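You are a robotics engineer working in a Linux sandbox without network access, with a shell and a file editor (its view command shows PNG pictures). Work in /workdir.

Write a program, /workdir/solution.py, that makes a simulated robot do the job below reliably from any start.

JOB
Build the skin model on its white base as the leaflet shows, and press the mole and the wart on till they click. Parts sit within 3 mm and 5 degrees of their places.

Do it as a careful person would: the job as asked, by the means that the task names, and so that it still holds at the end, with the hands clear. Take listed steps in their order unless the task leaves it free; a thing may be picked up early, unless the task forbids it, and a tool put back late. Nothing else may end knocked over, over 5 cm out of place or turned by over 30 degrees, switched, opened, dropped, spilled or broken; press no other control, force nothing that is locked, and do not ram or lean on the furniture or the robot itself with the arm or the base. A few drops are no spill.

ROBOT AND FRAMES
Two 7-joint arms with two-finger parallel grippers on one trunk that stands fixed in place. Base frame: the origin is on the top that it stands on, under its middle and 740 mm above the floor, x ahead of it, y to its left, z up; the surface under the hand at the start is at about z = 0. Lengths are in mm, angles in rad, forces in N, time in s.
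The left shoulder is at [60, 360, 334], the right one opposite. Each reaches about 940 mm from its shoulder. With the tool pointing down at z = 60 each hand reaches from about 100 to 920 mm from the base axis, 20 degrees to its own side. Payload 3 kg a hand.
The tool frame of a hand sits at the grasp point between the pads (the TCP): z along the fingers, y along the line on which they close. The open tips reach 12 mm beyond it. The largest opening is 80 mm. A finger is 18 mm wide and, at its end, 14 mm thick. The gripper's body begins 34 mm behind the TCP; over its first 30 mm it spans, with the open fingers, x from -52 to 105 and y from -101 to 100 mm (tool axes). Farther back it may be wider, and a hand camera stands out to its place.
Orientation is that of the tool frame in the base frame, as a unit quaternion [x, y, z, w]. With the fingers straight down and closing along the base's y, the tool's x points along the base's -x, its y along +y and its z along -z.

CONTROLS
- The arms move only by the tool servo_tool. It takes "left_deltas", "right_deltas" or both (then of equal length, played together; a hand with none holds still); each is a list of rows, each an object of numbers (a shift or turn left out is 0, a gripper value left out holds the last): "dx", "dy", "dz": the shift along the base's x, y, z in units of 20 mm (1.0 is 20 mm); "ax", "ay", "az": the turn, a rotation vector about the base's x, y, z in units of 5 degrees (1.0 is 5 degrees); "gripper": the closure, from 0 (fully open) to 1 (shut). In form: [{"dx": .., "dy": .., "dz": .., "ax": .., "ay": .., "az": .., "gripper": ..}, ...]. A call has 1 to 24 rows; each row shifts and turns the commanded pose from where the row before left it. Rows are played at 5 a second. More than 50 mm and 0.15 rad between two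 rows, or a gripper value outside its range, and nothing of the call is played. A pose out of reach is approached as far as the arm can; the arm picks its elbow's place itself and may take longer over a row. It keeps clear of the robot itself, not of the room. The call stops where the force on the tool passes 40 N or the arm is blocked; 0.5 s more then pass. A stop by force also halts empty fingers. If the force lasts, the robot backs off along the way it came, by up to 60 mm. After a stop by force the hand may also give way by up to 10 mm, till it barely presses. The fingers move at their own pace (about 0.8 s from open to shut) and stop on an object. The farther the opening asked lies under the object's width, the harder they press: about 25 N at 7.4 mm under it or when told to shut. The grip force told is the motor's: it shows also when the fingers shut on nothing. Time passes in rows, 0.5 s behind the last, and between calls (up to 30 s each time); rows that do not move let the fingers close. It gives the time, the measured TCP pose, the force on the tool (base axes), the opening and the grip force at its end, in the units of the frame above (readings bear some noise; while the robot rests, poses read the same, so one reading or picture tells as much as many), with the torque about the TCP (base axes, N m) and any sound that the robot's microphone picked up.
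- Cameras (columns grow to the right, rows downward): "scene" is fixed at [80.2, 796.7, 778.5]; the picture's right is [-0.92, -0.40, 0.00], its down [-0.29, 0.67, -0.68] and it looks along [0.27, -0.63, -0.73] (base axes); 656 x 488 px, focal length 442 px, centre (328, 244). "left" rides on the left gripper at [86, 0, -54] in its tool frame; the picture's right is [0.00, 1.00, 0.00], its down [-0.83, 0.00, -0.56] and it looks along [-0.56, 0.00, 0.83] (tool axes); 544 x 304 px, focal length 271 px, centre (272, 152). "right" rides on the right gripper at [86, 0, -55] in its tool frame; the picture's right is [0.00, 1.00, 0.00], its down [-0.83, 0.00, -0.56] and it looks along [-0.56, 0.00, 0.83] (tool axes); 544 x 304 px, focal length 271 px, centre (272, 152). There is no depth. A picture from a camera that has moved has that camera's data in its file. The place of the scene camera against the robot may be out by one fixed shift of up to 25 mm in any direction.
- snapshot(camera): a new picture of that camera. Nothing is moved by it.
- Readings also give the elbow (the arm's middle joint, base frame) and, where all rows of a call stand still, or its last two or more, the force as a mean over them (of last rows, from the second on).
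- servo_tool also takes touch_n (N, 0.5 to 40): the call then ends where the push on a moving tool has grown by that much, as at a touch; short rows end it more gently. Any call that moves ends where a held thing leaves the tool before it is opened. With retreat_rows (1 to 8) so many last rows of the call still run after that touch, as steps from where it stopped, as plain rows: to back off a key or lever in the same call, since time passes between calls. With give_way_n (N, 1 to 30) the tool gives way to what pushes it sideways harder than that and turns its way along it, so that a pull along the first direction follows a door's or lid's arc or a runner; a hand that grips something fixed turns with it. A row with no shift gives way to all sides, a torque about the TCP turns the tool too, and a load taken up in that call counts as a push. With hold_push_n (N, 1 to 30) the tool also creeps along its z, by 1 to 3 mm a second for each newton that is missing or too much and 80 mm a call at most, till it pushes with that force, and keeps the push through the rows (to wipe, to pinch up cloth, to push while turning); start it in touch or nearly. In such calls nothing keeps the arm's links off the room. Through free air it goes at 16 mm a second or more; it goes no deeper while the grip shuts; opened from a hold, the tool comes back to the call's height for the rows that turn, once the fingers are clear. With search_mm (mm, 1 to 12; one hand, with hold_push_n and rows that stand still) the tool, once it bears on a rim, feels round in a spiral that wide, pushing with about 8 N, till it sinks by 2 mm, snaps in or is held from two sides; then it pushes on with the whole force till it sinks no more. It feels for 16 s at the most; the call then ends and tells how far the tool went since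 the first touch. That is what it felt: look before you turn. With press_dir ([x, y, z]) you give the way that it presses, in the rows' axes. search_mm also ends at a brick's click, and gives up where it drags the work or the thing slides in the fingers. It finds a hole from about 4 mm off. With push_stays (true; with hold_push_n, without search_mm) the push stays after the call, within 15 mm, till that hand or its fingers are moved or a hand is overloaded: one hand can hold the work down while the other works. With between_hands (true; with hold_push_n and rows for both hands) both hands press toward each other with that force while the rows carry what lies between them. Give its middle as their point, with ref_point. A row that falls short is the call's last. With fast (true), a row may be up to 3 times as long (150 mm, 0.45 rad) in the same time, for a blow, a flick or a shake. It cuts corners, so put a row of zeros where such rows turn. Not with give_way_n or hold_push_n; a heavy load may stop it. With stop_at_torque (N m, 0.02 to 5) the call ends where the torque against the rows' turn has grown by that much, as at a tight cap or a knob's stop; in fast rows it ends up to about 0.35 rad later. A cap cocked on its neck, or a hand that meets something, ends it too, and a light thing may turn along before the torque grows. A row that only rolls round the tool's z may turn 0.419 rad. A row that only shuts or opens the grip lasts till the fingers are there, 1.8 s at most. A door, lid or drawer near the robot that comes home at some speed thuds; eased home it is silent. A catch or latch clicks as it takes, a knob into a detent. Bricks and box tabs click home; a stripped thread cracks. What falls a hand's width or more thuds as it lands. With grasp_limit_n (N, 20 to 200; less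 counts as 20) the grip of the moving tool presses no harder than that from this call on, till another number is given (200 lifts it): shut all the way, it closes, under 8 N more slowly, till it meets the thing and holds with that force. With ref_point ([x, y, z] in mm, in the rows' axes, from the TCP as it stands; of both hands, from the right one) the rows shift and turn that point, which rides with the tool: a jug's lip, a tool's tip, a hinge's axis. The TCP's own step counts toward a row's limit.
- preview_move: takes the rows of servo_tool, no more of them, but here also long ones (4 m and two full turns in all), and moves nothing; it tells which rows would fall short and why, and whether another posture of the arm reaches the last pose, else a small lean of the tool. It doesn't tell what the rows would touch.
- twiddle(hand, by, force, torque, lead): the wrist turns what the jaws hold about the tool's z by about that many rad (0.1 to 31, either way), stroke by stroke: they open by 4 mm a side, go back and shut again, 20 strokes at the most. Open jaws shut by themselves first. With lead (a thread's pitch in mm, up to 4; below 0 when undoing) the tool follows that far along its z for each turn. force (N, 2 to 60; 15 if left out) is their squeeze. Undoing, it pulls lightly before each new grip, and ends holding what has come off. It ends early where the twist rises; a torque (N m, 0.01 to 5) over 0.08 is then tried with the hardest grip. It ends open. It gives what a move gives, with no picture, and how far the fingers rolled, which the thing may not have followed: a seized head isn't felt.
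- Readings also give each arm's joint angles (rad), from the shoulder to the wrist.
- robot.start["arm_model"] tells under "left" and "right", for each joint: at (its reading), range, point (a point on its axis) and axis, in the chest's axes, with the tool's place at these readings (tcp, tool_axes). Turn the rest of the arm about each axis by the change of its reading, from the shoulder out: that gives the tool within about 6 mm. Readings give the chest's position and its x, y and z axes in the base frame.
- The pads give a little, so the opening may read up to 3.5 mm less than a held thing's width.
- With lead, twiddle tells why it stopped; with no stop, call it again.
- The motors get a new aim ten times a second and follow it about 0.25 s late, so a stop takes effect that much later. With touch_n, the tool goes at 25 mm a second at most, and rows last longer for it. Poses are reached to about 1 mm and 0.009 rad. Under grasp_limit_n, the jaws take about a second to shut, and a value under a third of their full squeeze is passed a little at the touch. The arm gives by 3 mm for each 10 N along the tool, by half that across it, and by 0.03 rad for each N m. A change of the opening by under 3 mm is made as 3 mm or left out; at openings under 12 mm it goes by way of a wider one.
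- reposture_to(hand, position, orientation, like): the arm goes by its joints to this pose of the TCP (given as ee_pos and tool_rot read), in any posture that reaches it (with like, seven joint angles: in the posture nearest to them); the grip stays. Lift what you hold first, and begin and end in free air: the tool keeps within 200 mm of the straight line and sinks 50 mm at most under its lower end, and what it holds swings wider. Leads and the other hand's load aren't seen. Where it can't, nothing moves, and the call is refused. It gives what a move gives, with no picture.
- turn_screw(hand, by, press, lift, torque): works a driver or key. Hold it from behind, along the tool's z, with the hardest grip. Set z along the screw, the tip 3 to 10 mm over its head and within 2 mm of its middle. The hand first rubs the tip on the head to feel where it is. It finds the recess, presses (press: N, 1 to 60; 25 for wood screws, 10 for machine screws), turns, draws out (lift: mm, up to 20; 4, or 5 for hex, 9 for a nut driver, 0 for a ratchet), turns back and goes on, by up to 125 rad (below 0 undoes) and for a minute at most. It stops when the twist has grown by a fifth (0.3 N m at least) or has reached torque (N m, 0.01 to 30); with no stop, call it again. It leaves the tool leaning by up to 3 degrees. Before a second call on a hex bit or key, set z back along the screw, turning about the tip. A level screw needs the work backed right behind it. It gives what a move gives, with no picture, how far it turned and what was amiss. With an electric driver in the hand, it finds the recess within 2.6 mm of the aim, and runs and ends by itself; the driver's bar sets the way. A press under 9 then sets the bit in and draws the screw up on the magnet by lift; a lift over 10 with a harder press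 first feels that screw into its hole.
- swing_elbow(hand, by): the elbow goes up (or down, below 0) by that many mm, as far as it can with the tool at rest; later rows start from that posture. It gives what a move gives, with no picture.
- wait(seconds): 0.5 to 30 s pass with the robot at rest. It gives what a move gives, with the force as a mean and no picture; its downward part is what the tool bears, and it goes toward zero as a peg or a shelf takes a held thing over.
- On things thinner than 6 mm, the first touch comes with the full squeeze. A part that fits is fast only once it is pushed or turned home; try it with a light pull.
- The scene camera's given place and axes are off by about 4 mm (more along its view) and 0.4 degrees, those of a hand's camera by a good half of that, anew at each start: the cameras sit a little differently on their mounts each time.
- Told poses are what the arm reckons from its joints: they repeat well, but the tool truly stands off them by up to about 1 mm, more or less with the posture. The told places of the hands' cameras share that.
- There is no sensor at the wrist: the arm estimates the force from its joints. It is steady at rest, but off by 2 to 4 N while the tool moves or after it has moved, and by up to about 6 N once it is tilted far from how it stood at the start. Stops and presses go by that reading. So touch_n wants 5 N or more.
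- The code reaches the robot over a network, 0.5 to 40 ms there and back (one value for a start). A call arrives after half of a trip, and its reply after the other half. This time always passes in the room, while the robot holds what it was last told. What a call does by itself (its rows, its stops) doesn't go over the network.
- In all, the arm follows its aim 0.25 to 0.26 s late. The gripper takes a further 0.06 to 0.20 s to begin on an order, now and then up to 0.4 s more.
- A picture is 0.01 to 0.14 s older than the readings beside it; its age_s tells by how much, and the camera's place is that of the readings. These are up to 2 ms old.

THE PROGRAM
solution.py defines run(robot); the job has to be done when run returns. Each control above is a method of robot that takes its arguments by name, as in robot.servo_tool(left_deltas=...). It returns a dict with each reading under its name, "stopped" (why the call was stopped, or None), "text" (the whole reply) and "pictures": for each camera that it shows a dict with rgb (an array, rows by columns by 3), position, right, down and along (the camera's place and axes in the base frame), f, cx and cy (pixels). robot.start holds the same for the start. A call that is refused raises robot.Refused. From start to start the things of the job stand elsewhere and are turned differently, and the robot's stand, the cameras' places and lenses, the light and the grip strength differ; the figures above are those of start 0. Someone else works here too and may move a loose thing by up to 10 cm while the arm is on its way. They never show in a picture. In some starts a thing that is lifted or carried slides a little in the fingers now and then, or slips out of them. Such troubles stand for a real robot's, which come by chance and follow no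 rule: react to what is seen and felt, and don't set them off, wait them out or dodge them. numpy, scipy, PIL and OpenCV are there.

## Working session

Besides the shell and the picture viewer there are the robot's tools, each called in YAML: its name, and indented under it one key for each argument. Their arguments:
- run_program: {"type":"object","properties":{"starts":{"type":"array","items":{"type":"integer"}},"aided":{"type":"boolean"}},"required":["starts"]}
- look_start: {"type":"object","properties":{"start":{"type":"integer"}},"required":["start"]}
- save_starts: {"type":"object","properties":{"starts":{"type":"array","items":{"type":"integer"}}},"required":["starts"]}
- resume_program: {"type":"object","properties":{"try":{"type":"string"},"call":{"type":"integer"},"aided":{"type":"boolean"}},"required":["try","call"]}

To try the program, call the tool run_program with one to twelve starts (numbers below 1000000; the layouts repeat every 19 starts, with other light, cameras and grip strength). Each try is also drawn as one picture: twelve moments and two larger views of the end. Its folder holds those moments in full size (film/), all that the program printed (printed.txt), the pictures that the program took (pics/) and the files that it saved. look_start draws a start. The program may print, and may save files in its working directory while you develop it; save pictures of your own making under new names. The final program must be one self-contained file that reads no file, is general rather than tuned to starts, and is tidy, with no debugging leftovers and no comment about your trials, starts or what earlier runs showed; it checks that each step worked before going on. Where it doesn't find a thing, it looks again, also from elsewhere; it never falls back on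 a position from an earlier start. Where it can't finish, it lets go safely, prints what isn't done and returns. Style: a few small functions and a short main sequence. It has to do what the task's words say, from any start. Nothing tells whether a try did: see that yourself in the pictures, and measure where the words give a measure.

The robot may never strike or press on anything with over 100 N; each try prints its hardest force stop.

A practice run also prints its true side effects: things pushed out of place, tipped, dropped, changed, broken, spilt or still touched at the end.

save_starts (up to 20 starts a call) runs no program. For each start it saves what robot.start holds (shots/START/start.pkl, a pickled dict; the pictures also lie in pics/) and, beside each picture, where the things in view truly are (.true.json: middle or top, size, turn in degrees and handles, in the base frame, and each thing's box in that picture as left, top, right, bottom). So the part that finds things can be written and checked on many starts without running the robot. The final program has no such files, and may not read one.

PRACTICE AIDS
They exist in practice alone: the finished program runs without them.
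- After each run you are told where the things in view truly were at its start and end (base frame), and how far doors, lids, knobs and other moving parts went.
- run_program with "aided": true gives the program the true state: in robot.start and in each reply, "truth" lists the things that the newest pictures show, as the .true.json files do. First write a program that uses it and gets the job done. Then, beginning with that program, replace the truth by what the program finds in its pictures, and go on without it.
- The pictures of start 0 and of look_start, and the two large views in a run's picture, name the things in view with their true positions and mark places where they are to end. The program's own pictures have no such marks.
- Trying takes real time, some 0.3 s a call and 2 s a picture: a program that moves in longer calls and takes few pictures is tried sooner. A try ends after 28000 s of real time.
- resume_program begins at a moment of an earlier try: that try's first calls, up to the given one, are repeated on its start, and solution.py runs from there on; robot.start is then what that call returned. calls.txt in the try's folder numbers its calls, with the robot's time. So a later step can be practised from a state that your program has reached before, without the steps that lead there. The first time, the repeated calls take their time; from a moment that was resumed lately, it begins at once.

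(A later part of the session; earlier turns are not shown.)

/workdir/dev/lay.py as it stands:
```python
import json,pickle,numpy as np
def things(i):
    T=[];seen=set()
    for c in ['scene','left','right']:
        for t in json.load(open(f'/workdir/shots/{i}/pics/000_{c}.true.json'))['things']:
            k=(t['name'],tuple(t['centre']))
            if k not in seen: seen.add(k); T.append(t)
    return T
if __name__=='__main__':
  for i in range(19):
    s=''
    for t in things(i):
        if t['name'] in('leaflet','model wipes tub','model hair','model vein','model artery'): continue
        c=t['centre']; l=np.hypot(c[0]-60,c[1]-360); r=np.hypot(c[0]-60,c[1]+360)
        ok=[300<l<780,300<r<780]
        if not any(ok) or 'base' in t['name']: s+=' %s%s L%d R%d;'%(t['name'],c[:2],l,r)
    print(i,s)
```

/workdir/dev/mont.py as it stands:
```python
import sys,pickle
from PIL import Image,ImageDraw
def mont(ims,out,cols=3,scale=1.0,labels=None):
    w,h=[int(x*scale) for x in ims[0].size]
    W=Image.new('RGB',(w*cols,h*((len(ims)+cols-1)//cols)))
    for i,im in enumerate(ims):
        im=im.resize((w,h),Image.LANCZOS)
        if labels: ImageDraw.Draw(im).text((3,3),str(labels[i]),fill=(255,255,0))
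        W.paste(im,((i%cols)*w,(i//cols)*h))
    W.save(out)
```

```bash
cd /workdir; cat dev/ba.py dev/ba1.py dev/sc.py; cat solution.py | tail -80
```

```text
import numpy as np,cv2,pickle
from scipy.spatial.transform import Rotation as Rot
from scipy.optimize import least_squares
np.set_printoptions(suppress=True,precision=2,linewidth=200)
def pose(p=(0,0,0),w=(0,0,0)):
    T=np.eye(4); T[:3,3]=p; T[:3,:3]=Rot.from_rotvec(w,degrees=True).as_matrix(); return T
def app(T,P): return P@T[:3,:3].T+T[:3,3]
class V:
    def __init__(s,l,gamma=1.0):
        p=l['pic']; s.rgb=p['rgb']; s.img=cv2.GaussianBlur(255*(p['rgb'].astype(np.float32)/255)**gamma,(0,0),0.6)
        s.T=np.eye(4); s.T[:3,:3]=Rot.from_matrix(np.stack([p['right'],p['down'],p['along']],1)).as_matrix(); s.T[:3,3]=p['position']; s.f=p['f']; s.c=np.array([p['cx'],p['cy']])-0.5
    def px(s,C): return s.c+s.f*C[...,:2]/C[...,2:]
# model: list of (name, p0,p1, n1,n2, shift dir) ; rods: (name,p0,p1,r)
def box(nm,lo,hi,skip=()):
    E=[]; lo=np.array(lo,float);hi=np.array(hi,float); I=np.eye(3)
    for a in range(3):
        b,c=(a+1)%3,(a+2)%3
        for sb in(-1,1):
            for sc in(-1,1):
                p=lo.copy(); p[b]=(lo,hi)[sb>0][b]; p[c]=(lo,hi)[sc>0][c]; q=p.copy(); q[a]=hi[a]
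                n1,n2=f"{nm}{'xyz'[b]}{'-+'[sb>0]}",f"{nm}{'xyz'[c]}{'-+'[sc>0]}"
                E.append((p,q,I[b]*sb,I[c]*sc,[(n1,I[b]),(n2,I[c])]))
    return E
Z=np.array([0,0,1.]);X=np.array([1.,0,0]);Y=np.array([0,1.,0])
def circ(nm,x,y,z,r,zn,sx=1):
    a=np.linspace(0,2*np.pi,17); P=np.stack([x+r*np.cos(a),y+r*np.sin(a),z+0*a],1); m=(a[1:]+a[:-1])/2
    return [(P[i],P[i+1],Z,Z,[(nm+'r',np.array([np.cos(m[i]),np.sin(m[i]),0])),(nm+'x',X*sx),(nm+'y',Y),(zn,Z)]) for i in range(16)]
def seg(nm,p,q,d,zn): return [(np.array(p,float),np.array(q,float),Z,Z,[(nm,d),(zn,Z)])]
def samples(E,rods,eye,step=1.5):
    out=[]
    E=list(E)
    for nm,p,q,r,ex in rods:
        p,q=np.array(p,float),np.array(q,float); n=np.cross(q-p,eye-p); n/=np.linalg.norm(n); e=(eye-p)/np.linalg.norm(eye-p)
        for s in(-1,1): E.append((p+s*r*n,q+s*r*n,e,e,[(nm+'r',s*n)]+ex))
    for p,q,n1,n2,par in E:
        L=np.linalg.norm(q-p); d=eye-(p+q)/2; d/=np.linalg.norm(d)
        a,b=n1@d,n2@d
        if max(a,b)<0.15 or -0.02<min(a,b)<0.2: continue
        n=max(1,int(L/step))
        for t in (np.arange(n)+.5)/n:
            if L>5 and min(t,1-t)*L<1.5: continue
            out.append((p+(q-p)*t,(q-p)/L,par))
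    return out
def measure(v,C,T,r):
    uv=v.px(C); t=v.px(C+T*.1)-uv; t/=np.linalg.norm(t,axis=1)[:,None]; n=t[:,::-1]*[1,-1]
    s=np.arange(-r-1.5,r+1.51,.5)
    prof=0
    for k in(-1,0,1):
        g=(uv[:,None]+n[:,None]*s[:,None]+k*t[:,None]).astype(np.float32)
        prof=prof+cv2.remap(v.img,g[...,0],g[...,1],cv2.INTER_CUBIC)/3
    G=np.linalg.norm(prof[:,4:]-prof[:,:-4],axis=2); s=s[2:-2]
    i=np.argmax(G[:,1:-1]*np.exp(-.5*(s[1:-1]/r)**2),1)+1; k=np.arange(len(i))
    for _ in range(2): i=np.clip(i+(G[k,i+1]>G[k,i])-(G[k,i-1]>G[k,i]).astype(int),1,len(s)-2)
    a,b,c=G[k,i-1],G[k,i],G[k,i+1]
    off=s[i]+.25*(a-c)/np.minimum(a-2*b+c,-1e-6)
    ok=(b>8)&(b>=a)&(b>=c)&(uv[:,0]>6)&(uv[:,0]<538)&(uv[:,1]>6)&(uv[:,1]<232)&(C[:,2]>20)
    return uv+n*off[:,None],n,ok
def bundle(views,objs,free,radii=(9,5,3,2,2),show=None):
    """objs: name->(E,rods,[x,y,z,yaw],viewidx)"""
    names=list(objs); x=np.concatenate([np.zeros(6)]+[objs[n][2] for n in names]+[np.zeros(len(free))]).astype(float); x0=x.copy(); nb=6+4*len(names)
    for it,r in enumerate(radii):
        obs=[]
        for k,nm in enumerate(names):
            for vi in objs[nm][3]:
                v=views[vi]; o=x[6+4*k:10+4*k]; M=np.linalg.inv(v.T@pose(x[:3],x[3:6]))@pose(o[:3],(0,0,o[3]))
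                S=samples(objs[nm][0],objs[nm][1],np.linalg.inv(M)[:3,3])
                P=np.array([s[0] for s in S]); T=np.array([s[1] for s in S]); D=np.zeros((len(S),len(free),3))
                for i,s in enumerate(S):
                    for pn,d in s[2]:
                        if pn in free: D[i,free.index(pn)]+=d
                m,n,ok=measure(v,app(M,P+np.einsum('ijk,j->ik',D,x[nb:])),T@M[:3,:3].T,r)
                obs.append((k,v,P[ok],D[ok],m[ok],n[ok]))
        def res(x,parts=False):
            R=[]
            for k,v,P,D,m,n in obs:
                o=x[6+4*k:10+4*k]; M=np.linalg.inv(v.T@pose(x[:3],x[3:6]))@pose(o[:3],(0,0,o[3]))
                R.append(((v.px(app(M,P+np.einsum('ijk,j->ik',D,x[nb:])))-m)*n).sum(1))
            if parts: return R
            return np.concatenate(R+[x[:3]/10,x[3:6]/1,x[nb:]*(3 if it<2 else .1)])
        x=least_squares(res,x,loss='soft_l1' if it<2 else 'cauchy',f_scale=.3 if it>1 else 1).x
    print('cam',x[:6])
    for k,nm in enumerate(names): print(nm,x[6+4*k:10+4*k])
    print({f:round(float(v),2) for f,v in zip(free,x[nb:])})
    print('med res',[round(float(np.median(np.abs(r))),2) for r in res(x,True)])
    return x
from ba import *
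import sys
L=pickle.load(open('/workdir/runs/004_start5/log.pkl','rb'))
for gamma in (1.0,2.2):
    views=[V(l,gamma) for l in L]
    base=box('b',(-105,-50,0),(105,50,16))+seg('l0',(-50,-40.5,16),(50,-40.5,16),Y,'bz+')+seg('l1',(-50,-29.5,16),(50,-29.5,16),Y,'bz+')+seg('lx',(-50,-40.5,16),(-50,-29.5,16),-X,'bz+')+seg('lx',(50,-40.5,16),(50,-29.5,16),X,'bz+')
    rods=[('p',(s*68,18,20),(s*68,18,108),3,[('px',X*s),('py',Y)]) for s in(-1,1)]
    fat=box('f',(-80,-25,0),(80,25,30))+circ('fh',-68,10,30,3.5,'fz+',-1)+circ('fh',68,10,30,3.5,'fz+')
    for s in(-1,1):
        fat+=seg('g0',(s*12.5,-25,30),(s*12.5,25,30),X*s,'fz+')+seg('g1',(s*27.5,-25,30),(s*27.5,25,30),X*s,'fz+')
    fol=box('o',(-14.5,-8.5,0),(14.5,8.5,34))+circ('oh',0,0,34,4,'oz+')
    gl=box('s',(-14.5,-8.5,0),(14.5,8.5,34))
    objs=dict(base=(base,rods,[276,-50,0,-90],[0,1,2,3,4]),fat=(fat,[],[230,211,0,24],[5,6,7,8]),fol=(fol,[],[408.5,324.5,0,-15],[10,11,12,13]),gl=(gl,[],[447,-87,0,134],[16,17,18]))
    x=bundle(views,objs,['bx+','bx-','by+','by-','bz+','l0','l1','lx','pr','px','py','fx+','fx-','fy+','fy-','fhr','fhx','fhy','g0','g1','ox+','oy+','oz+','ohr','ohx','ohy','sx+','sy+','sz+'])
    pickle.dump(x[:6],open('/workdir/dev/calL.pkl','wb')) if gamma==1 else 0
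    der=box('d',(-80,-25,0),(80,25,44))+circ('dh',-68,10,44,3.5,'dz+',-1)+circ('dh',68,10,44,3.5,'dz+')
    for c in(-40,0,40):
        der+=seg('back',(c-15,-3,44),(c+15,-3,44),Y,'dz+')
        for s in(-1,1):
            der+=seg('side',(c+s*15,-3,44),(c+s*15,-20.5,44),X*s,'dz+')+seg('lip',(c+s*15,-20.5,44),(c+s*10.5,-20.5,44),Y,'dz+')+seg('win',(c+s*10.5,-25,44),(c+s*10.5,-20.5,44),X*s,'dz+')
    rest=box('r',(-85,-30,0),(85,30,4))+box('k',(15,-12,4),(85,12,32))
    rr=[('v',(-65,-22,20),(-65,22,20),7,[('ax',X),('vz',Z)]),('v',(-20,-22,20),(-20,22,20),7,[('vx',X),('vz',Z)]),('h',(32,0,35),(32,0,60),3.4,[('h1x',X),('hy',Y)]),('h',(76,0,35),(76,0,60),3.4,[('h2x',X),('hy',Y)])]
    objs=dict(der=(der,[],[528,-319,0,95],[19,20,21,22,23,24,26,27,29]),rest=(rest,rr,[427,-420,0,-100],[22,23,24]),rest2=(rest,rr,[426,-418,0,-101],[25,26,27,28,29]))
    x=bundle(views,objs,['dx+','dy+','dy-','dhr','dhx','dhy','back','side','lip','win','rx+','ry+','rz+','kx+','kx-','ky+','ky-','kz+','vr','ax','vx','vz','hr','h1x','h2x','hy'])
    pickle.dump(x[:6],open('/workdir/dev/calR.pkl','wb')) if gamma==1 else 0
import pickle,numpy as np
from kin0 import *
np.set_printoptions(suppress=True,precision=2,linewidth=200)
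data,am=pickle.load(open('../runs/007_start9/self.pkl','rb'))
K=Kin({'arm_model':am,'chest position':[0,0,334]},'left')
g=lambda *a:np.stack(np.meshgrid(*a,indexing='ij'),-1).reshape(-1,3).astype(float)
hand=dict(body=(g([0],np.linspace(-80,80,9),[-55,-75]),23),fing=(g([0],[-50,50],[0,-20]),13),cam=(np.array([[93.,0,-66]]),19),back=(g([-40],[0],[-57]),15),flange=(g([0],[0],[-120,-150,-180,-210]),46))
for q,txt in data:
    if 'body' not in txt or 'row 1:' in txt or 'row 2:' in txt or 'row 3:' in txt: continue
    p,R,P,A=[x[0] for x in K.fk(q)]
    out={}
    mov={k:(v@R.T+p,r) for k,(v,r) in hand.items()}
    mov['wrist+']=(P[4]+np.outer([0,30,60],A[5]),50); mov['wrist-']=(P[4]-np.outer([0,30,60],A[5]),50)
    mov['elbow']=(P[3]+np.outer([-50,0,50],A[3]),60)
    col=np.array([[60,360,z] for z in range(0,340,10)],float)
    fix=dict(col=(col,60),sh=(P[1]+np.outer([-60,-30,30,60],A[1]),60),foot=(g([0,-40],[330,390],[20]),60),pole=(g([0],[0],np.arange(0,800,20)),25))
    for a,(X,r) in mov.items():
        for b,(Y,s) in fix.items():
            D=np.linalg.norm(X[:,None]-Y,axis=2); out[a+'/'+b]=(D.min()-r-s,X[np.argmin(D.min(1))][2])
    best=sorted(out,key=lambda k:out[k][0])[:4]
    print(q,' '.join(f'{k}:{out[k][0]:.0f}@{out[k][1]:.0f}' for k in best))
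        res=s.take(s.r.snapshot(camera=h)); pic=res['pictures'][h]
        s.log.append(dict(tag=tag,hand=h,pic=pic,pose=s.pose(h) if h!='scene' else None,truth=res.get('truth')))
        return pic
    def save(s,name='log.pkl'):
        pickle.dump(s.log,open(name,'wb'))
    def lookat(s,h,target,yaw,pitch,dist):
        """camera looks at target, heading yaw, pitch = view angle from the vertical"""
        R=rz(yaw)@ry(-(pitch-34.2))@DOWN
        along=R@np.array([-0.562,0,0.827])
        p=np.array(target)-along*dist-R@CAM
        return s.go(h,p,R)
import numpy as np
from scipy.spatial.transform import Rotation as Rot
class Kin:
    def __init__(s,start,h):
        m=start['arm_model'][h]; o=np.array(start['chest position'])
        s.at=np.array(m['at']); s.lo,s.hi=np.array(m['range']).T
        s.pt=np.array(m['point'])+o; s.ax=np.array(m['axis']); s.ax/=np.linalg.norm(s.ax,axis=1)[:,None]
        s.tcp=np.array(m['tcp'])+o; s.R0=Rot.from_matrix(np.array(m['tool_axes']).T).as_matrix()
    def fk(s,q):
        q=np.atleast_2d(q); n=len(q)
        R=np.tile(np.eye(3),(n,1,1)); t=np.zeros((n,3)); P=np.zeros((n,7,3)); A=P.copy()
        for i in range(7):
            P[:,i]=R@s.pt[i]+t; A[:,i]=R@s.ax[i]
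            R=R@Rot.from_rotvec(np.outer(q[:,i]-s.at[i],s.ax[i])).as_matrix()
            t=P[:,i]-R@s.pt[i]
        return R@s.tcp+t,R@s.R0,P,A
    def ik(s,p,R,q,it=40,margin=0.05):
        q=np.array(np.atleast_2d(q),float)
        for k in range(it):
            tp,tR,P,A=s.fk(q)
            e=np.hstack([(p-tp)/300,Rot.from_matrix(R@tR.transpose(0,2,1)).as_rotvec()])
            J=np.concatenate([np.cross(A,tp[:,None]-P)/300,A],2)
            Jt=J.transpose(0,2,1)
            dq=(J@np.linalg.solve(Jt@J+1e-3*np.eye(6),e[...,None]))[...,0]
            dq*=np.minimum(1,0.4/(np.abs(dq).max(1,keepdims=True)+1e-9))
            q=np.clip(q+dq,s.lo+margin,s.hi-margin)
        return q,np.linalg.norm(e,axis=1)*300
def run(robot):
    np.set_printoptions(suppress=True,precision=2,linewidth=200)
    import io,contextlib
    b=Bot(robot); K=Kin(robot.start,'left'); rng=np.random.default_rng(0)
    def q(): return np.array(b.last['left_joint angles'])
    def rep(p,R,like):
        try:
            b.take(robot.reposture_to(hand='left',position=[float(x) for x in p],orientation=Rot.from_matrix(R).as_quat().tolist(),like=[float(x) for x in like])); return True
        except robot.Refused as e: print('refused',p,like,e)
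    b.go('right',[363,-520,330],DOWN)
    b.go('left',[400,100,300],DOWN)
    b.lookat('left',[30,0,60],-150,50,330); b.snap('left','pole')
    b.lookat('left',[30,0,30],-170,20,400); b.snap('left','pole')
    b.lookat('left',[60,-360,60],-120,45,520); b.snap('left','foot')
    b.lookat('left',[60,360,60],-200,45,420); b.snap('left','foot')
    b.save()
    data=[]
    S=np.array([60,360,0.])
    for k in range(70):
        az=rng.choice([0,30,60,90,110]); rel=rng.uniform(-180,90); tilt=rng.choice([0,0,15,30,45]); z=rng.choice([35,35,80,160]); sw=rng.choice([0,0,-0.6,0.6,-1.0,1.0])
        d=rz(az)@np.array([1.,0,0])
        R=rz(az)@ry(tilt)@rz(rel)@DOWN
        seed=np.array([-np.radians(az)-sw,0.3,sw,2.6,0,0.3,np.radians(rel)])
        hi,e1=K.ik(S+d*400+[0,0,250],R,seed); lo,e2=K.ik(S+d*380+[0,0,z+20],R,hi)
        if max(e1[0],e2[0])>1: continue
        if not rep(S+d*400+[0,0,250],R,hi[0]) or not rep(S+d*380+[0,0,z+20],R,lo[0]): continue
        rows=b.rows('left',S+d*60+[0,0,z+20],R,step=15)
        txt=robot.preview_move(left_deltas=rows)['text']
        res=b.take(robot.servo_tool(left_deltas=rows))
        p=b.pose('left')[0]
        print(az,round(rel),tilt,z,sw,'r',np.hypot(*(p-S)[:2]).round(),q(),txt[txt.find('(row'):][:60],res['stopped'])
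        data.append((q(),txt))
        rep(S+d*400+[0,0,250],R,hi[0])
    print(res['text'])
    rep([400,100,250],DOWN,[0.5,0,0,2.4,0,0.8,0.5])
    for z in (30,100,200,300,400):
      for yaw in (0,-90,-180):
        R=rz(yaw)@DOWN
        rows=b.rows('left',[300,0,z],R,step=400,astep=0.9)+[dict(dx=-1)]*17
        txt=robot.preview_move(left_deltas=rows)['text']
        print(z,yaw,len(rows)-17,txt[28:36],txt[txt.find('(row'):][:90])
    pickle.dump((data,robot.start['arm_model']),open('self.pkl','wb'))
```

View /workdir/start0/pics/000_scene.png

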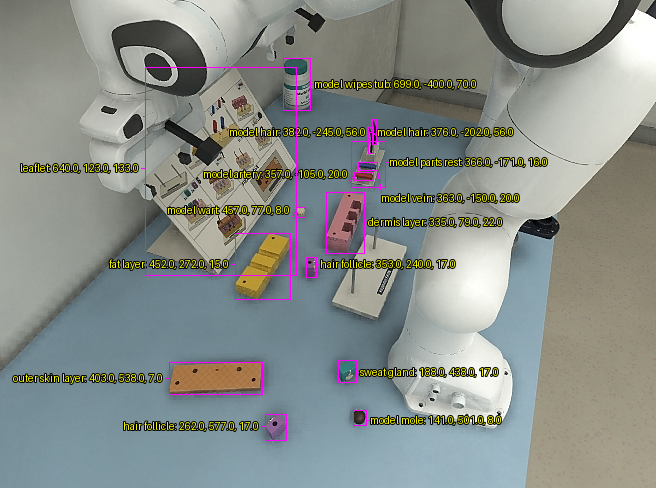

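```bash
cd /workdir; ls v; python - <<'E'
import sys; sys.path.insert(0,'dev')
from lay import *
for i in range(19):
    print(i, '; '.join('%s %s %d'%(t['name'].replace('model ','').replace(' layer','').replace('hair follicle','fol').replace('sweat ',''),tuple(int(x) for x in t['centre'][:2]),t.get('yaw',t.get('turn',0))) for t in things(i) if t['name'] not in ('model hair','model vein','model artery')))
print(things(0))
E
```

```text
f.png
hands.png
leaf0.png
leaf1.png
leaf2.png
leaf_all.png
leafs.png
p0.png
p1.png
p2.png
p3.png
p4.png
p5.png
r.png
scenes0.png
scenes1.png
scenes2.png
scenes3.png
0 fat (452, 272) -88; dermis (335, 79) -83; outer skin (403, 538) 26; fol (353, 240) -67; fol (262, 577) 67; gland (188, 438) -129; mole (141, 501) 83; wart (457, 77) 141; leaflet (640, 123) -88; parts rest (366, -171) -83; wipes tub (699, -400) -102
1 fat (263, 362) -165; dermis (342, -380) 94; outer skin (482, 394) 174; fol (283, -116) 56; fol (236, 467) -13; gland (417, 97) -82; mole (457, 469) 97; wart (513, -229) -160; leaflet (576, 57) -96; parts rest (436, -275) -102; skin base (276, 50) -90
2 fat (302, 316) -116; dermis (367, -5) 122; outer skin (407, 184) -88; fol (329, 188) -28; fol (328, 429) 174; gland (380, 501) -176; mole (279, 506) 143; wart (311, -199) -122; leaflet (585, 111) -94; parts rest (455, -239) -104; wipes tub (699, -500) -102
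3 fat (243, 261) 1; dermis (480, -462) -33; outer skin (420, 257) -83; fol (409, -281) 113; fol (385, 553) 145; gland (365, 370) -13; mole (354, 234) -73; wart (423, -86) 145; leaflet (657, -11) -92; parts rest (480, -287) -92; wipes tub (749, -550) -102; skin base (276, 50) -90
4 fat (355, 387) 153; dermis (442, -46) -129; outer skin (456, 108) 11; fol (274, -395) 33; fol (148, 131) -95; gland (419, -188) -129; mole (507, 257) 75; wart (148, -203) 47; leaflet (679, 22) -87; parts rest (461, -374) -97; skin base (276, -50) -90
5 fat (230, 211) 24; dermis (528, -319) 95; outer skin (455, 134) 148; fol (442, -163) 11; fol (408, 323) -15; gland (448, -86) 134; mole (497, 248) 70; wart (385, -269) -34; leaflet (673, 16) -87; parts rest (427, -420) -100; skin base (276, -50) -90
6 fat (134, 214) -132; dermis (128, -83) 74; outer skin (615, 287) -47; fol (412, 101) -68; fol (377, 158) -78; gland (344, 247) -107; mole (400, 225) 126; wart (338, -215) -154; leaflet (666, -31) -91; parts rest (448, -243) -87; skin base (276, 50) -90
7 fat (364, 260) -108; dermis (95, -554) -125; outer skin (400, -73) 88; fol (418, -230) -110; gland (476, -117) 118; mole (499, 47) 108; wart (487, -238) 69; leaflet (648, -55) -85; parts rest (363, -435) -65; skin base (276, -150) -90
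8 fat (265, 156) -49; dermis (462, -95) 78; outer skin (463, 88) -161; fol (446, -305) 98; fol (512, 267) 132; wart (482, -382) 169; leaflet (673, -1) -88; parts rest (378, -435) -116; skin base (276, -50) -90
9 fat (467, 120) 93; dermis (195, -505) 139; outer skin (135, -62) 72; fol (388, -342) -88; fol (531, -67) 93; gland (478, -253) 108; mole (486, -63) -141; wart (551, -554) -14; parts rest (331, -590) -82; leaflet (692, -225) -88; skin base (276, -250) -90
10 fat (284, 212) 154; dermis (290, -243) -180; outer skin (433, 167) 81; fol (296, 87) -151; fol (441, 293) 133; gland (359, -85) -110; mole (484, 397) -159; leaflet (624, -128) -101; parts rest (293, -392) -64; skin base (226, -50) -90
11 fat (264, 336) 52; dermis (274, -172) 14; outer skin (385, 312) 92; fol (383, -32) 155; fol (245, 205) -10; gland (393, 59) -70; mole (280, 461) -5; wart (176, -325) 43; leaflet (576, 45) -86; wipes tub (749, -550) -102; parts rest (341, -354) -53
12 fat (476, 131) -90; dermis (184, -117) -101; outer skin (354, 535) -99; fol (467, -131) -87; fol (369, 235) 155; gland (453, 256) 93; mole (509, 498) 114; wart (259, -296) -144; leaflet (669, 51) -105; parts rest (346, -91) -107; wipes tub (749, -450) -102; skin base (276, 150) -90
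13 fat (226, 235) -18; dermis (217, -425) -148; outer skin (292, 496) -149; fol (284, -208) 110; fol (278, 344) -53; gland (480, 3) 142; mole (375, 16) -18; wart (401, -267) 7; leaflet (660, -35) -86; parts rest (372, -385) -104; skin base (276, -50) -90; wipes tub (749, -650) -102
14 fat (169, 197) 60; dermis (232, -340) -76; outer skin (420, 283) 92; fol (406, -212) -99; fol (529, 366) -156; gland (500, -115) 117; mole (499, 209) -145; wart (328, -502) -112; parts rest (547, -267) -56; leaflet (659, 76) -93; wipes tub (749, -650) -102; skin base (276, -50) -90
15 fat (185, 641) 49; dermis (231, 37) -24; outer skin (444, 213) 1; fol (378, 90) 14; fol (482, 428) -48; gland (365, 434) 154; mole (344, 618) -5; wart (315, -112) -46; parts rest (458, -65) -56; leaflet (683, 290) -84; wipes tub (749, -350) -102; skin base (276, 250) -90
16 fat (400, 607) 105; dermis (142, 62) -125; outer skin (35, 553) -111; fol (123, -181) -114; fol (273, 538) 32; gland (371, 400) 74; mole (326, 604) -22; wart (315, 181) -154; skin base (226, 300) -90; leaflet (621, 297) -79; parts rest (335, -1) -86
17 fat (136, 681) 49; dermis (262, 13) -107; outer skin (343, 462) -156; fol (413, 185) 140; fol (469, 442) -92; gland (272, 607) 72; mole (572, 587) -100; wart (503, -66) 68; skin base (276, 250) -90; leaflet (650, 246) -87; parts rest (395, -120) -83
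18 fat (190, 593) -103; dermis (316, 36) 99; outer skin (432, 342) 20; fol (337, 641) -87; gland (378, 203) -164; mole (471, 631) -46; wart (507, 87) 169; leaflet (664, 236) -93; parts rest (431, -112) -86; wipes tub (749, -350) -102; skin base (276, 250) -90
[{'name': 'fat layer', 'centre': [452.0, 272.0, 15.0], 'size': [160.0, 50.0, 30.0], 'yaw': -88.0, 'tilt': 0, 'foot_top_z': [0.0, 30.0], 'box': [235, 233, 290, 299]}, {'name': 'dermis layer', 'centre': [335.0, 79.0, 22.0], 'size': [160.0, 50.0, 44.0], 'yaw': -83.0, 'tilt': 0, 'foot_top_z': [0.0, 44.0], 'box': [326, 192, 364, 253]}, {'name': 'outer skin layer', 'centre': [403.0, 538.0, 7.0], 'size': [160.0, 50.0, 14.0], 'yaw': 26.0, 'tilt': 0, 'foot_top_z': [0.0, 14.0], 'box': [169, 362, 262, 394]}, {'name': 'hair follicle', 'centre': [353.0, 240.0, 17.0], 'size': [29.0, 20.0, 34.0], 'yaw': -67.0, 'tilt': 0, 'foot_top_z': [0.0, 34.0], 'box': [306, 257, 316, 277]}, {'name': 'hair follicle', 'centre': [262.0, 577.0, 17.0], 'size': [29.0, 20.0, 34.0], 'yaw': 67.0, 'tilt': 0, 'foot_top_z': [0.0, 34.0], 'box': [265, 414, 286, 440]}, {'name': 'sweat gland', 'centre': [188.0, 438.0, 17.0], 'size': [29.0, 20.0, 34.0], 'yaw': -129.0, 'tilt': 0, 'foot_top_z': [0.0, 34.0], 'box': [338, 360, 356, 382]}, {'name': 'model artery', 'centre': [357.0, -105.0, 20.0], 'size': [14.0, 50.0, 14.0], 'yaw': -83.0, 'tilt': 9, 'foot_top_z': [12.0, 28.0], 'box': [354, 172, 373, 180]}, {'name': 'model vein', 'centre': [363.0, -150.0, 20.0], 'size': [14.0, 50.0, 14.0], 'yaw': -83.0, 'tilt': 9, 'foot_top_z': [12.0, 28.0], 'box': [358, 162, 377, 170]}, {'name': 'model hair', 'centre': [376.0, -202.0, 56.0], 'size': [20.0, 7.0, 96.0], 'yaw': -22.0, 'tilt': 2, 'foot_top_z': [8.0, 105.0], 'box': [368, 127, 373, 153]}, {'name': 'model hair', 'centre': [382.0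, -245.0, 56.0], 'size': [20.0, 7.0, 96.0], 'yaw': -22.0, 'tilt': 2, 'foot_top_z': [8.0, 105.0], 'box': [372, 119, 376, 144]}, {'name': 'model mole', 'centre': [141.0, 501.0, 8.0], 'size': [22.0, 22.0, 16.0], 'yaw': 83.0, 'tilt': 0, 'foot_top_z': [0.0, 16.0], 'box': [353, 410, 366, 425]}, {'name': 'model wart', 'centre': [457.0, 77.0, 8.0], 'size': [22.0, 22.0, 16.0], 'yaw': 141.0, 'tilt': 0, 'foot_top_z': [0.0, 16.0], 'box': [296, 207, 305, 217]}, {'name': 'leaflet', 'centre': [640.0, 123.0, 133.0], 'size': [420.0, 193.0, 265.0], 'yaw': -88.0, 'tilt': 0, 'foot_top_z': [0.0, 265.0], 'box': [145, 67, 296, 275]}, {'name': 'model parts rest', 'centre': [366.0, -171.0, 16.0], 'size': [170.0, 60.0, 32.0], 'yaw': -83.0, 'tilt': 0, 'foot_top_z': [0.0, 32.0], 'box': [351, 141, 385, 187]}, {'name': 'model wipes tub', 'centre': [699.0, -400.0, 70.0], 'size': [84.0, 82.0, 140.0], 'yaw': -102.0, 'tilt': 0, 'foot_top_z': [0.0, 140.0], 'box': [283, 58, 310, 110]}]
```

```bash
cd /workdir; python - <<'E'
import sys,pickle; sys.path.insert(0,'dev')
from mont import *
L=pickle.load(open('runs/004_start5/log.pkl','rb'))
mont([Image.fromarray(l['pic']['rgb']) for l in L[:30]],'v/all4.png',cols=5,scale=0.7,labels=[f"{i} {l['tag']}" for i,l in enumerate(L)])
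print(L[0]['truth'])
s=pickle.load(open('shots/0/start.pkl','rb')); print(s.keys()); print(s['arm_model']); print(s['text'])
E
```

```text
[{'name': 'fat layer', 'centre': [230.0, 211.0, 15.0], 'size': [160.0, 50.0, 30.0], 'yaw': 24.0, 'tilt': 0, 'foot_top_z': [0.0, 30.0]}, {'name': 'dermis layer', 'centre': [528.0, -319.0, 22.0], 'size': [160.0, 50.0, 44.0], 'yaw': 95.0, 'tilt': 0, 'foot_top_z': [0.0, 44.0]}, {'name': 'outer skin layer', 'centre': [455.0, 134.0, 7.0], 'size': [160.0, 50.0, 14.0], 'yaw': 148.0, 'tilt': 0, 'foot_top_z': [0.0, 14.0]}, {'name': 'hair follicle', 'centre': [442.0, -163.0, 17.0], 'size': [29.0, 20.0, 34.0], 'yaw': 11.0, 'tilt': 0, 'foot_top_z': [0.0, 34.0]}, {'name': 'hair follicle', 'centre': [408.0, 323.0, 17.0], 'size': [29.0, 20.0, 34.0], 'yaw': -15.0, 'tilt': 0, 'foot_top_z': [0.0, 34.0]}, {'name': 'sweat gland', 'centre': [448.0, -86.0, 17.0], 'size': [29.0, 20.0, 34.0], 'yaw': 134.0, 'tilt': 0, 'foot_top_z': [0.0, 34.0]}, {'name': 'model artery', 'centre': [439.0, -355.0, 20.0], 'size': [14.0, 50.0, 14.0], 'yaw': -100.0, 'tilt': 9, 'foot_top_z': [12.0, 28.0]}, {'name': 'model vein', 'centre': [431.0, -399.0, 20.0], 'size': [14.0, 50.0, 14.0], 'yaw': -100.0, 'tilt': 9, 'foot_top_z': [12.0, 28.0]}, {'name': 'model hair', 'centre': [427.0, -452.0, 56.0], 'size': [20.0, 7.0, 96.0], 'yaw': -40.0, 'tilt': 2, 'foot_top_z': [8.0, 105.0]}, {'name': 'model hair', 'centre': [420.0, -496.0, 56.0], 'size': [20.0, 7.0, 96.0], 'yaw': -40.0, 'tilt': 2, 'foot_top_z': [8.0, 105.0]}, {'name': 'model mole', 'centre': [497.0, 248.0, 8.0], 'size': [22.0, 22.0, 16.0], 'yaw': 70.0, 'tilt': 0, 'foot_top_z': [0.0, 16.0]}, {'name': 'model wart', 'centre': [385.0, -269.0, 8.0], 'size': [22.0, 22.0, 16.0], 'yaw': -34.0, 'tilt': 0, 'foot_top_z': [0.0, 16.0]}, {'name':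 'skin model base', 'centre': [276.0, -50.0, 58.0], 'size': [210.0, 100.0, 115.0], 'yaw': -90.0, 'tilt': 0, 'foot_top_z': [0.0, 115.0]}, {'name': 'model parts rest', 'centre': [427.0, -420.0, 16.0], 'size': [170.0, 60.0, 32.0], 'yaw': -100.0, 'tilt': 0, 'foot_top_z': [0.0, 32.0]}, {'name': 'leaflet', 'centre': [673.0, 16.0, 133.0], 'size': [420.0, 193.0, 265.0], 'yaw': -87.0, 'tilt': 0, 'foot_top_z': [0.0, 265.0]}]
dict_keys(['stopped', 'text', 't', 'left_ee_pos', 'left_tool_rot', 'left_force', 'left_torque', 'left_finger_gap', 'left_gripper_force', 'left_joint angles', 'left_elbow', 'right_ee_pos', 'right_tool_rot', 'right_force', 'right_torque', 'right_finger_gap', 'right_gripper_force', 'right_joint angles', 'right_elbow', 'chest position', 'chest axes', 'pictures', 'arm_model'])
{'left': {'at': [-0.06632, -0.24819, 0.00524, 2.34729, -0.00035, 1.04179, -0.06178], 'range': [[-2.86234, 2.86234], [-1.72788, 1.72788], [-2.86234, 2.86234], [0.10472, 3.03687], [-2.86234, 2.86234], [-0.57596, 3.12414], [-3.64774, 2.07694]], 'point': [[60.0, 360.0, 0.0], [60.0, 360.0, 0.0], [-17.4, 354.9, 306.4], [62.4, 359.7, 326.6], [434.9, 382.7, 204.3], [434.9, 382.7, 204.3], [522.8, 388.3, 97.3]], 'axis': [[0.0, 0.0, -1.0], [-0.0663, 0.9978, 0.0], [0.245, 0.0163, -0.9694], [-0.0612, 0.9981, 0.0013], [-0.8619, -0.0535, 0.5042], [-0.061, 0.9981, 0.0017], [-0.0004, -0.0017, 1.0]], 'slides': [False, False, False, False, False, False, False], 'tcp': [522.8, 388.5, -2.7], 'tool_axes': [[-1.0, 0.0007, -0.0004], [0.0007, 1.0, 0.0017], [0.0004, 0.0017, -1.0]]}, 'right': {'at': [0.34941, 0.10367, 0.08936, 1.96437, -0.0103, 1.07408, 0.44366], 'range': [[-2.86234, 2.86234], [-1.72788, 1.72788], [-2.86234, 2.86234], [0.10472, 3.03687], [-2.86234, 2.86234], [-0.57596, 3.12414], [-3.64774, 2.07694]], 'point':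 [[60.0, -360.0, 0.0], [60.0, -360.0, 0.0], [90.7, -348.8, 314.3], [165.0, -313.9, 305.8], [505.9, -153.0, 195.3], [505.9, -153.0, 195.3], [585.3, -115.3, 88.3]], 'axis': [[0.0, 0.0, 1.0], [-0.3423, 0.9396, 0.0], [0.0973, 0.0354, 0.9946], [-0.4243, 0.9055, 0.0092], [0.7941, 0.377, -0.4766], [-0.4288, 0.9034, 0.0002], [-0.0001, 0.0002, -1.0]], 'slides': [False, False, False, False, False, False, False], 'tcp': [585.3, -115.3, -11.7], 'tool_axes': [[-1.0, 0.0005, 0.0001], [0.0005, 1.0, 0.0002], [-0.0001, 0.0002, -1.0]]}}
t: 0.0
left_ee_pos: [522.8, 388.6, 331.2]
left_tool_rot: [0.0, 1.0, 0.001, 0.0]
left_force: [0.0, 0.0, 0.0]
left_torque: [0.0, 0.0, 0.0]
left_finger_gap: 80.0
left_gripper_force: 0.0
left_joint angles: [-0.066, -0.248, 0.005, 2.347, 0.0, 1.042, -0.061]
left_elbow: [61.9, 360.1, 661.2]
right_ee_pos: [585.5, -115.2, 322.2]
right_tool_rot: [0.0, 1.0, 0.0, 0.0]
right_force: [0.0, 0.0, 0.0]
right_torque: [0.0, 0.0, 0.0]
right_finger_gap: 80.0
right_gripper_force: 0.0
right_joint angles: [0.349, 0.103, 0.089, 1.963, -0.01, 1.073, 0.443]
right_elbow: [165.0, -314.0, 640.0]
chest position: [-0.1, -0.2, 333.9]
chest axes: [[1.0, 0.0, 0.0], [0.0, 1.0, 0.0], [0.0, 0.0, 1.0]]
```

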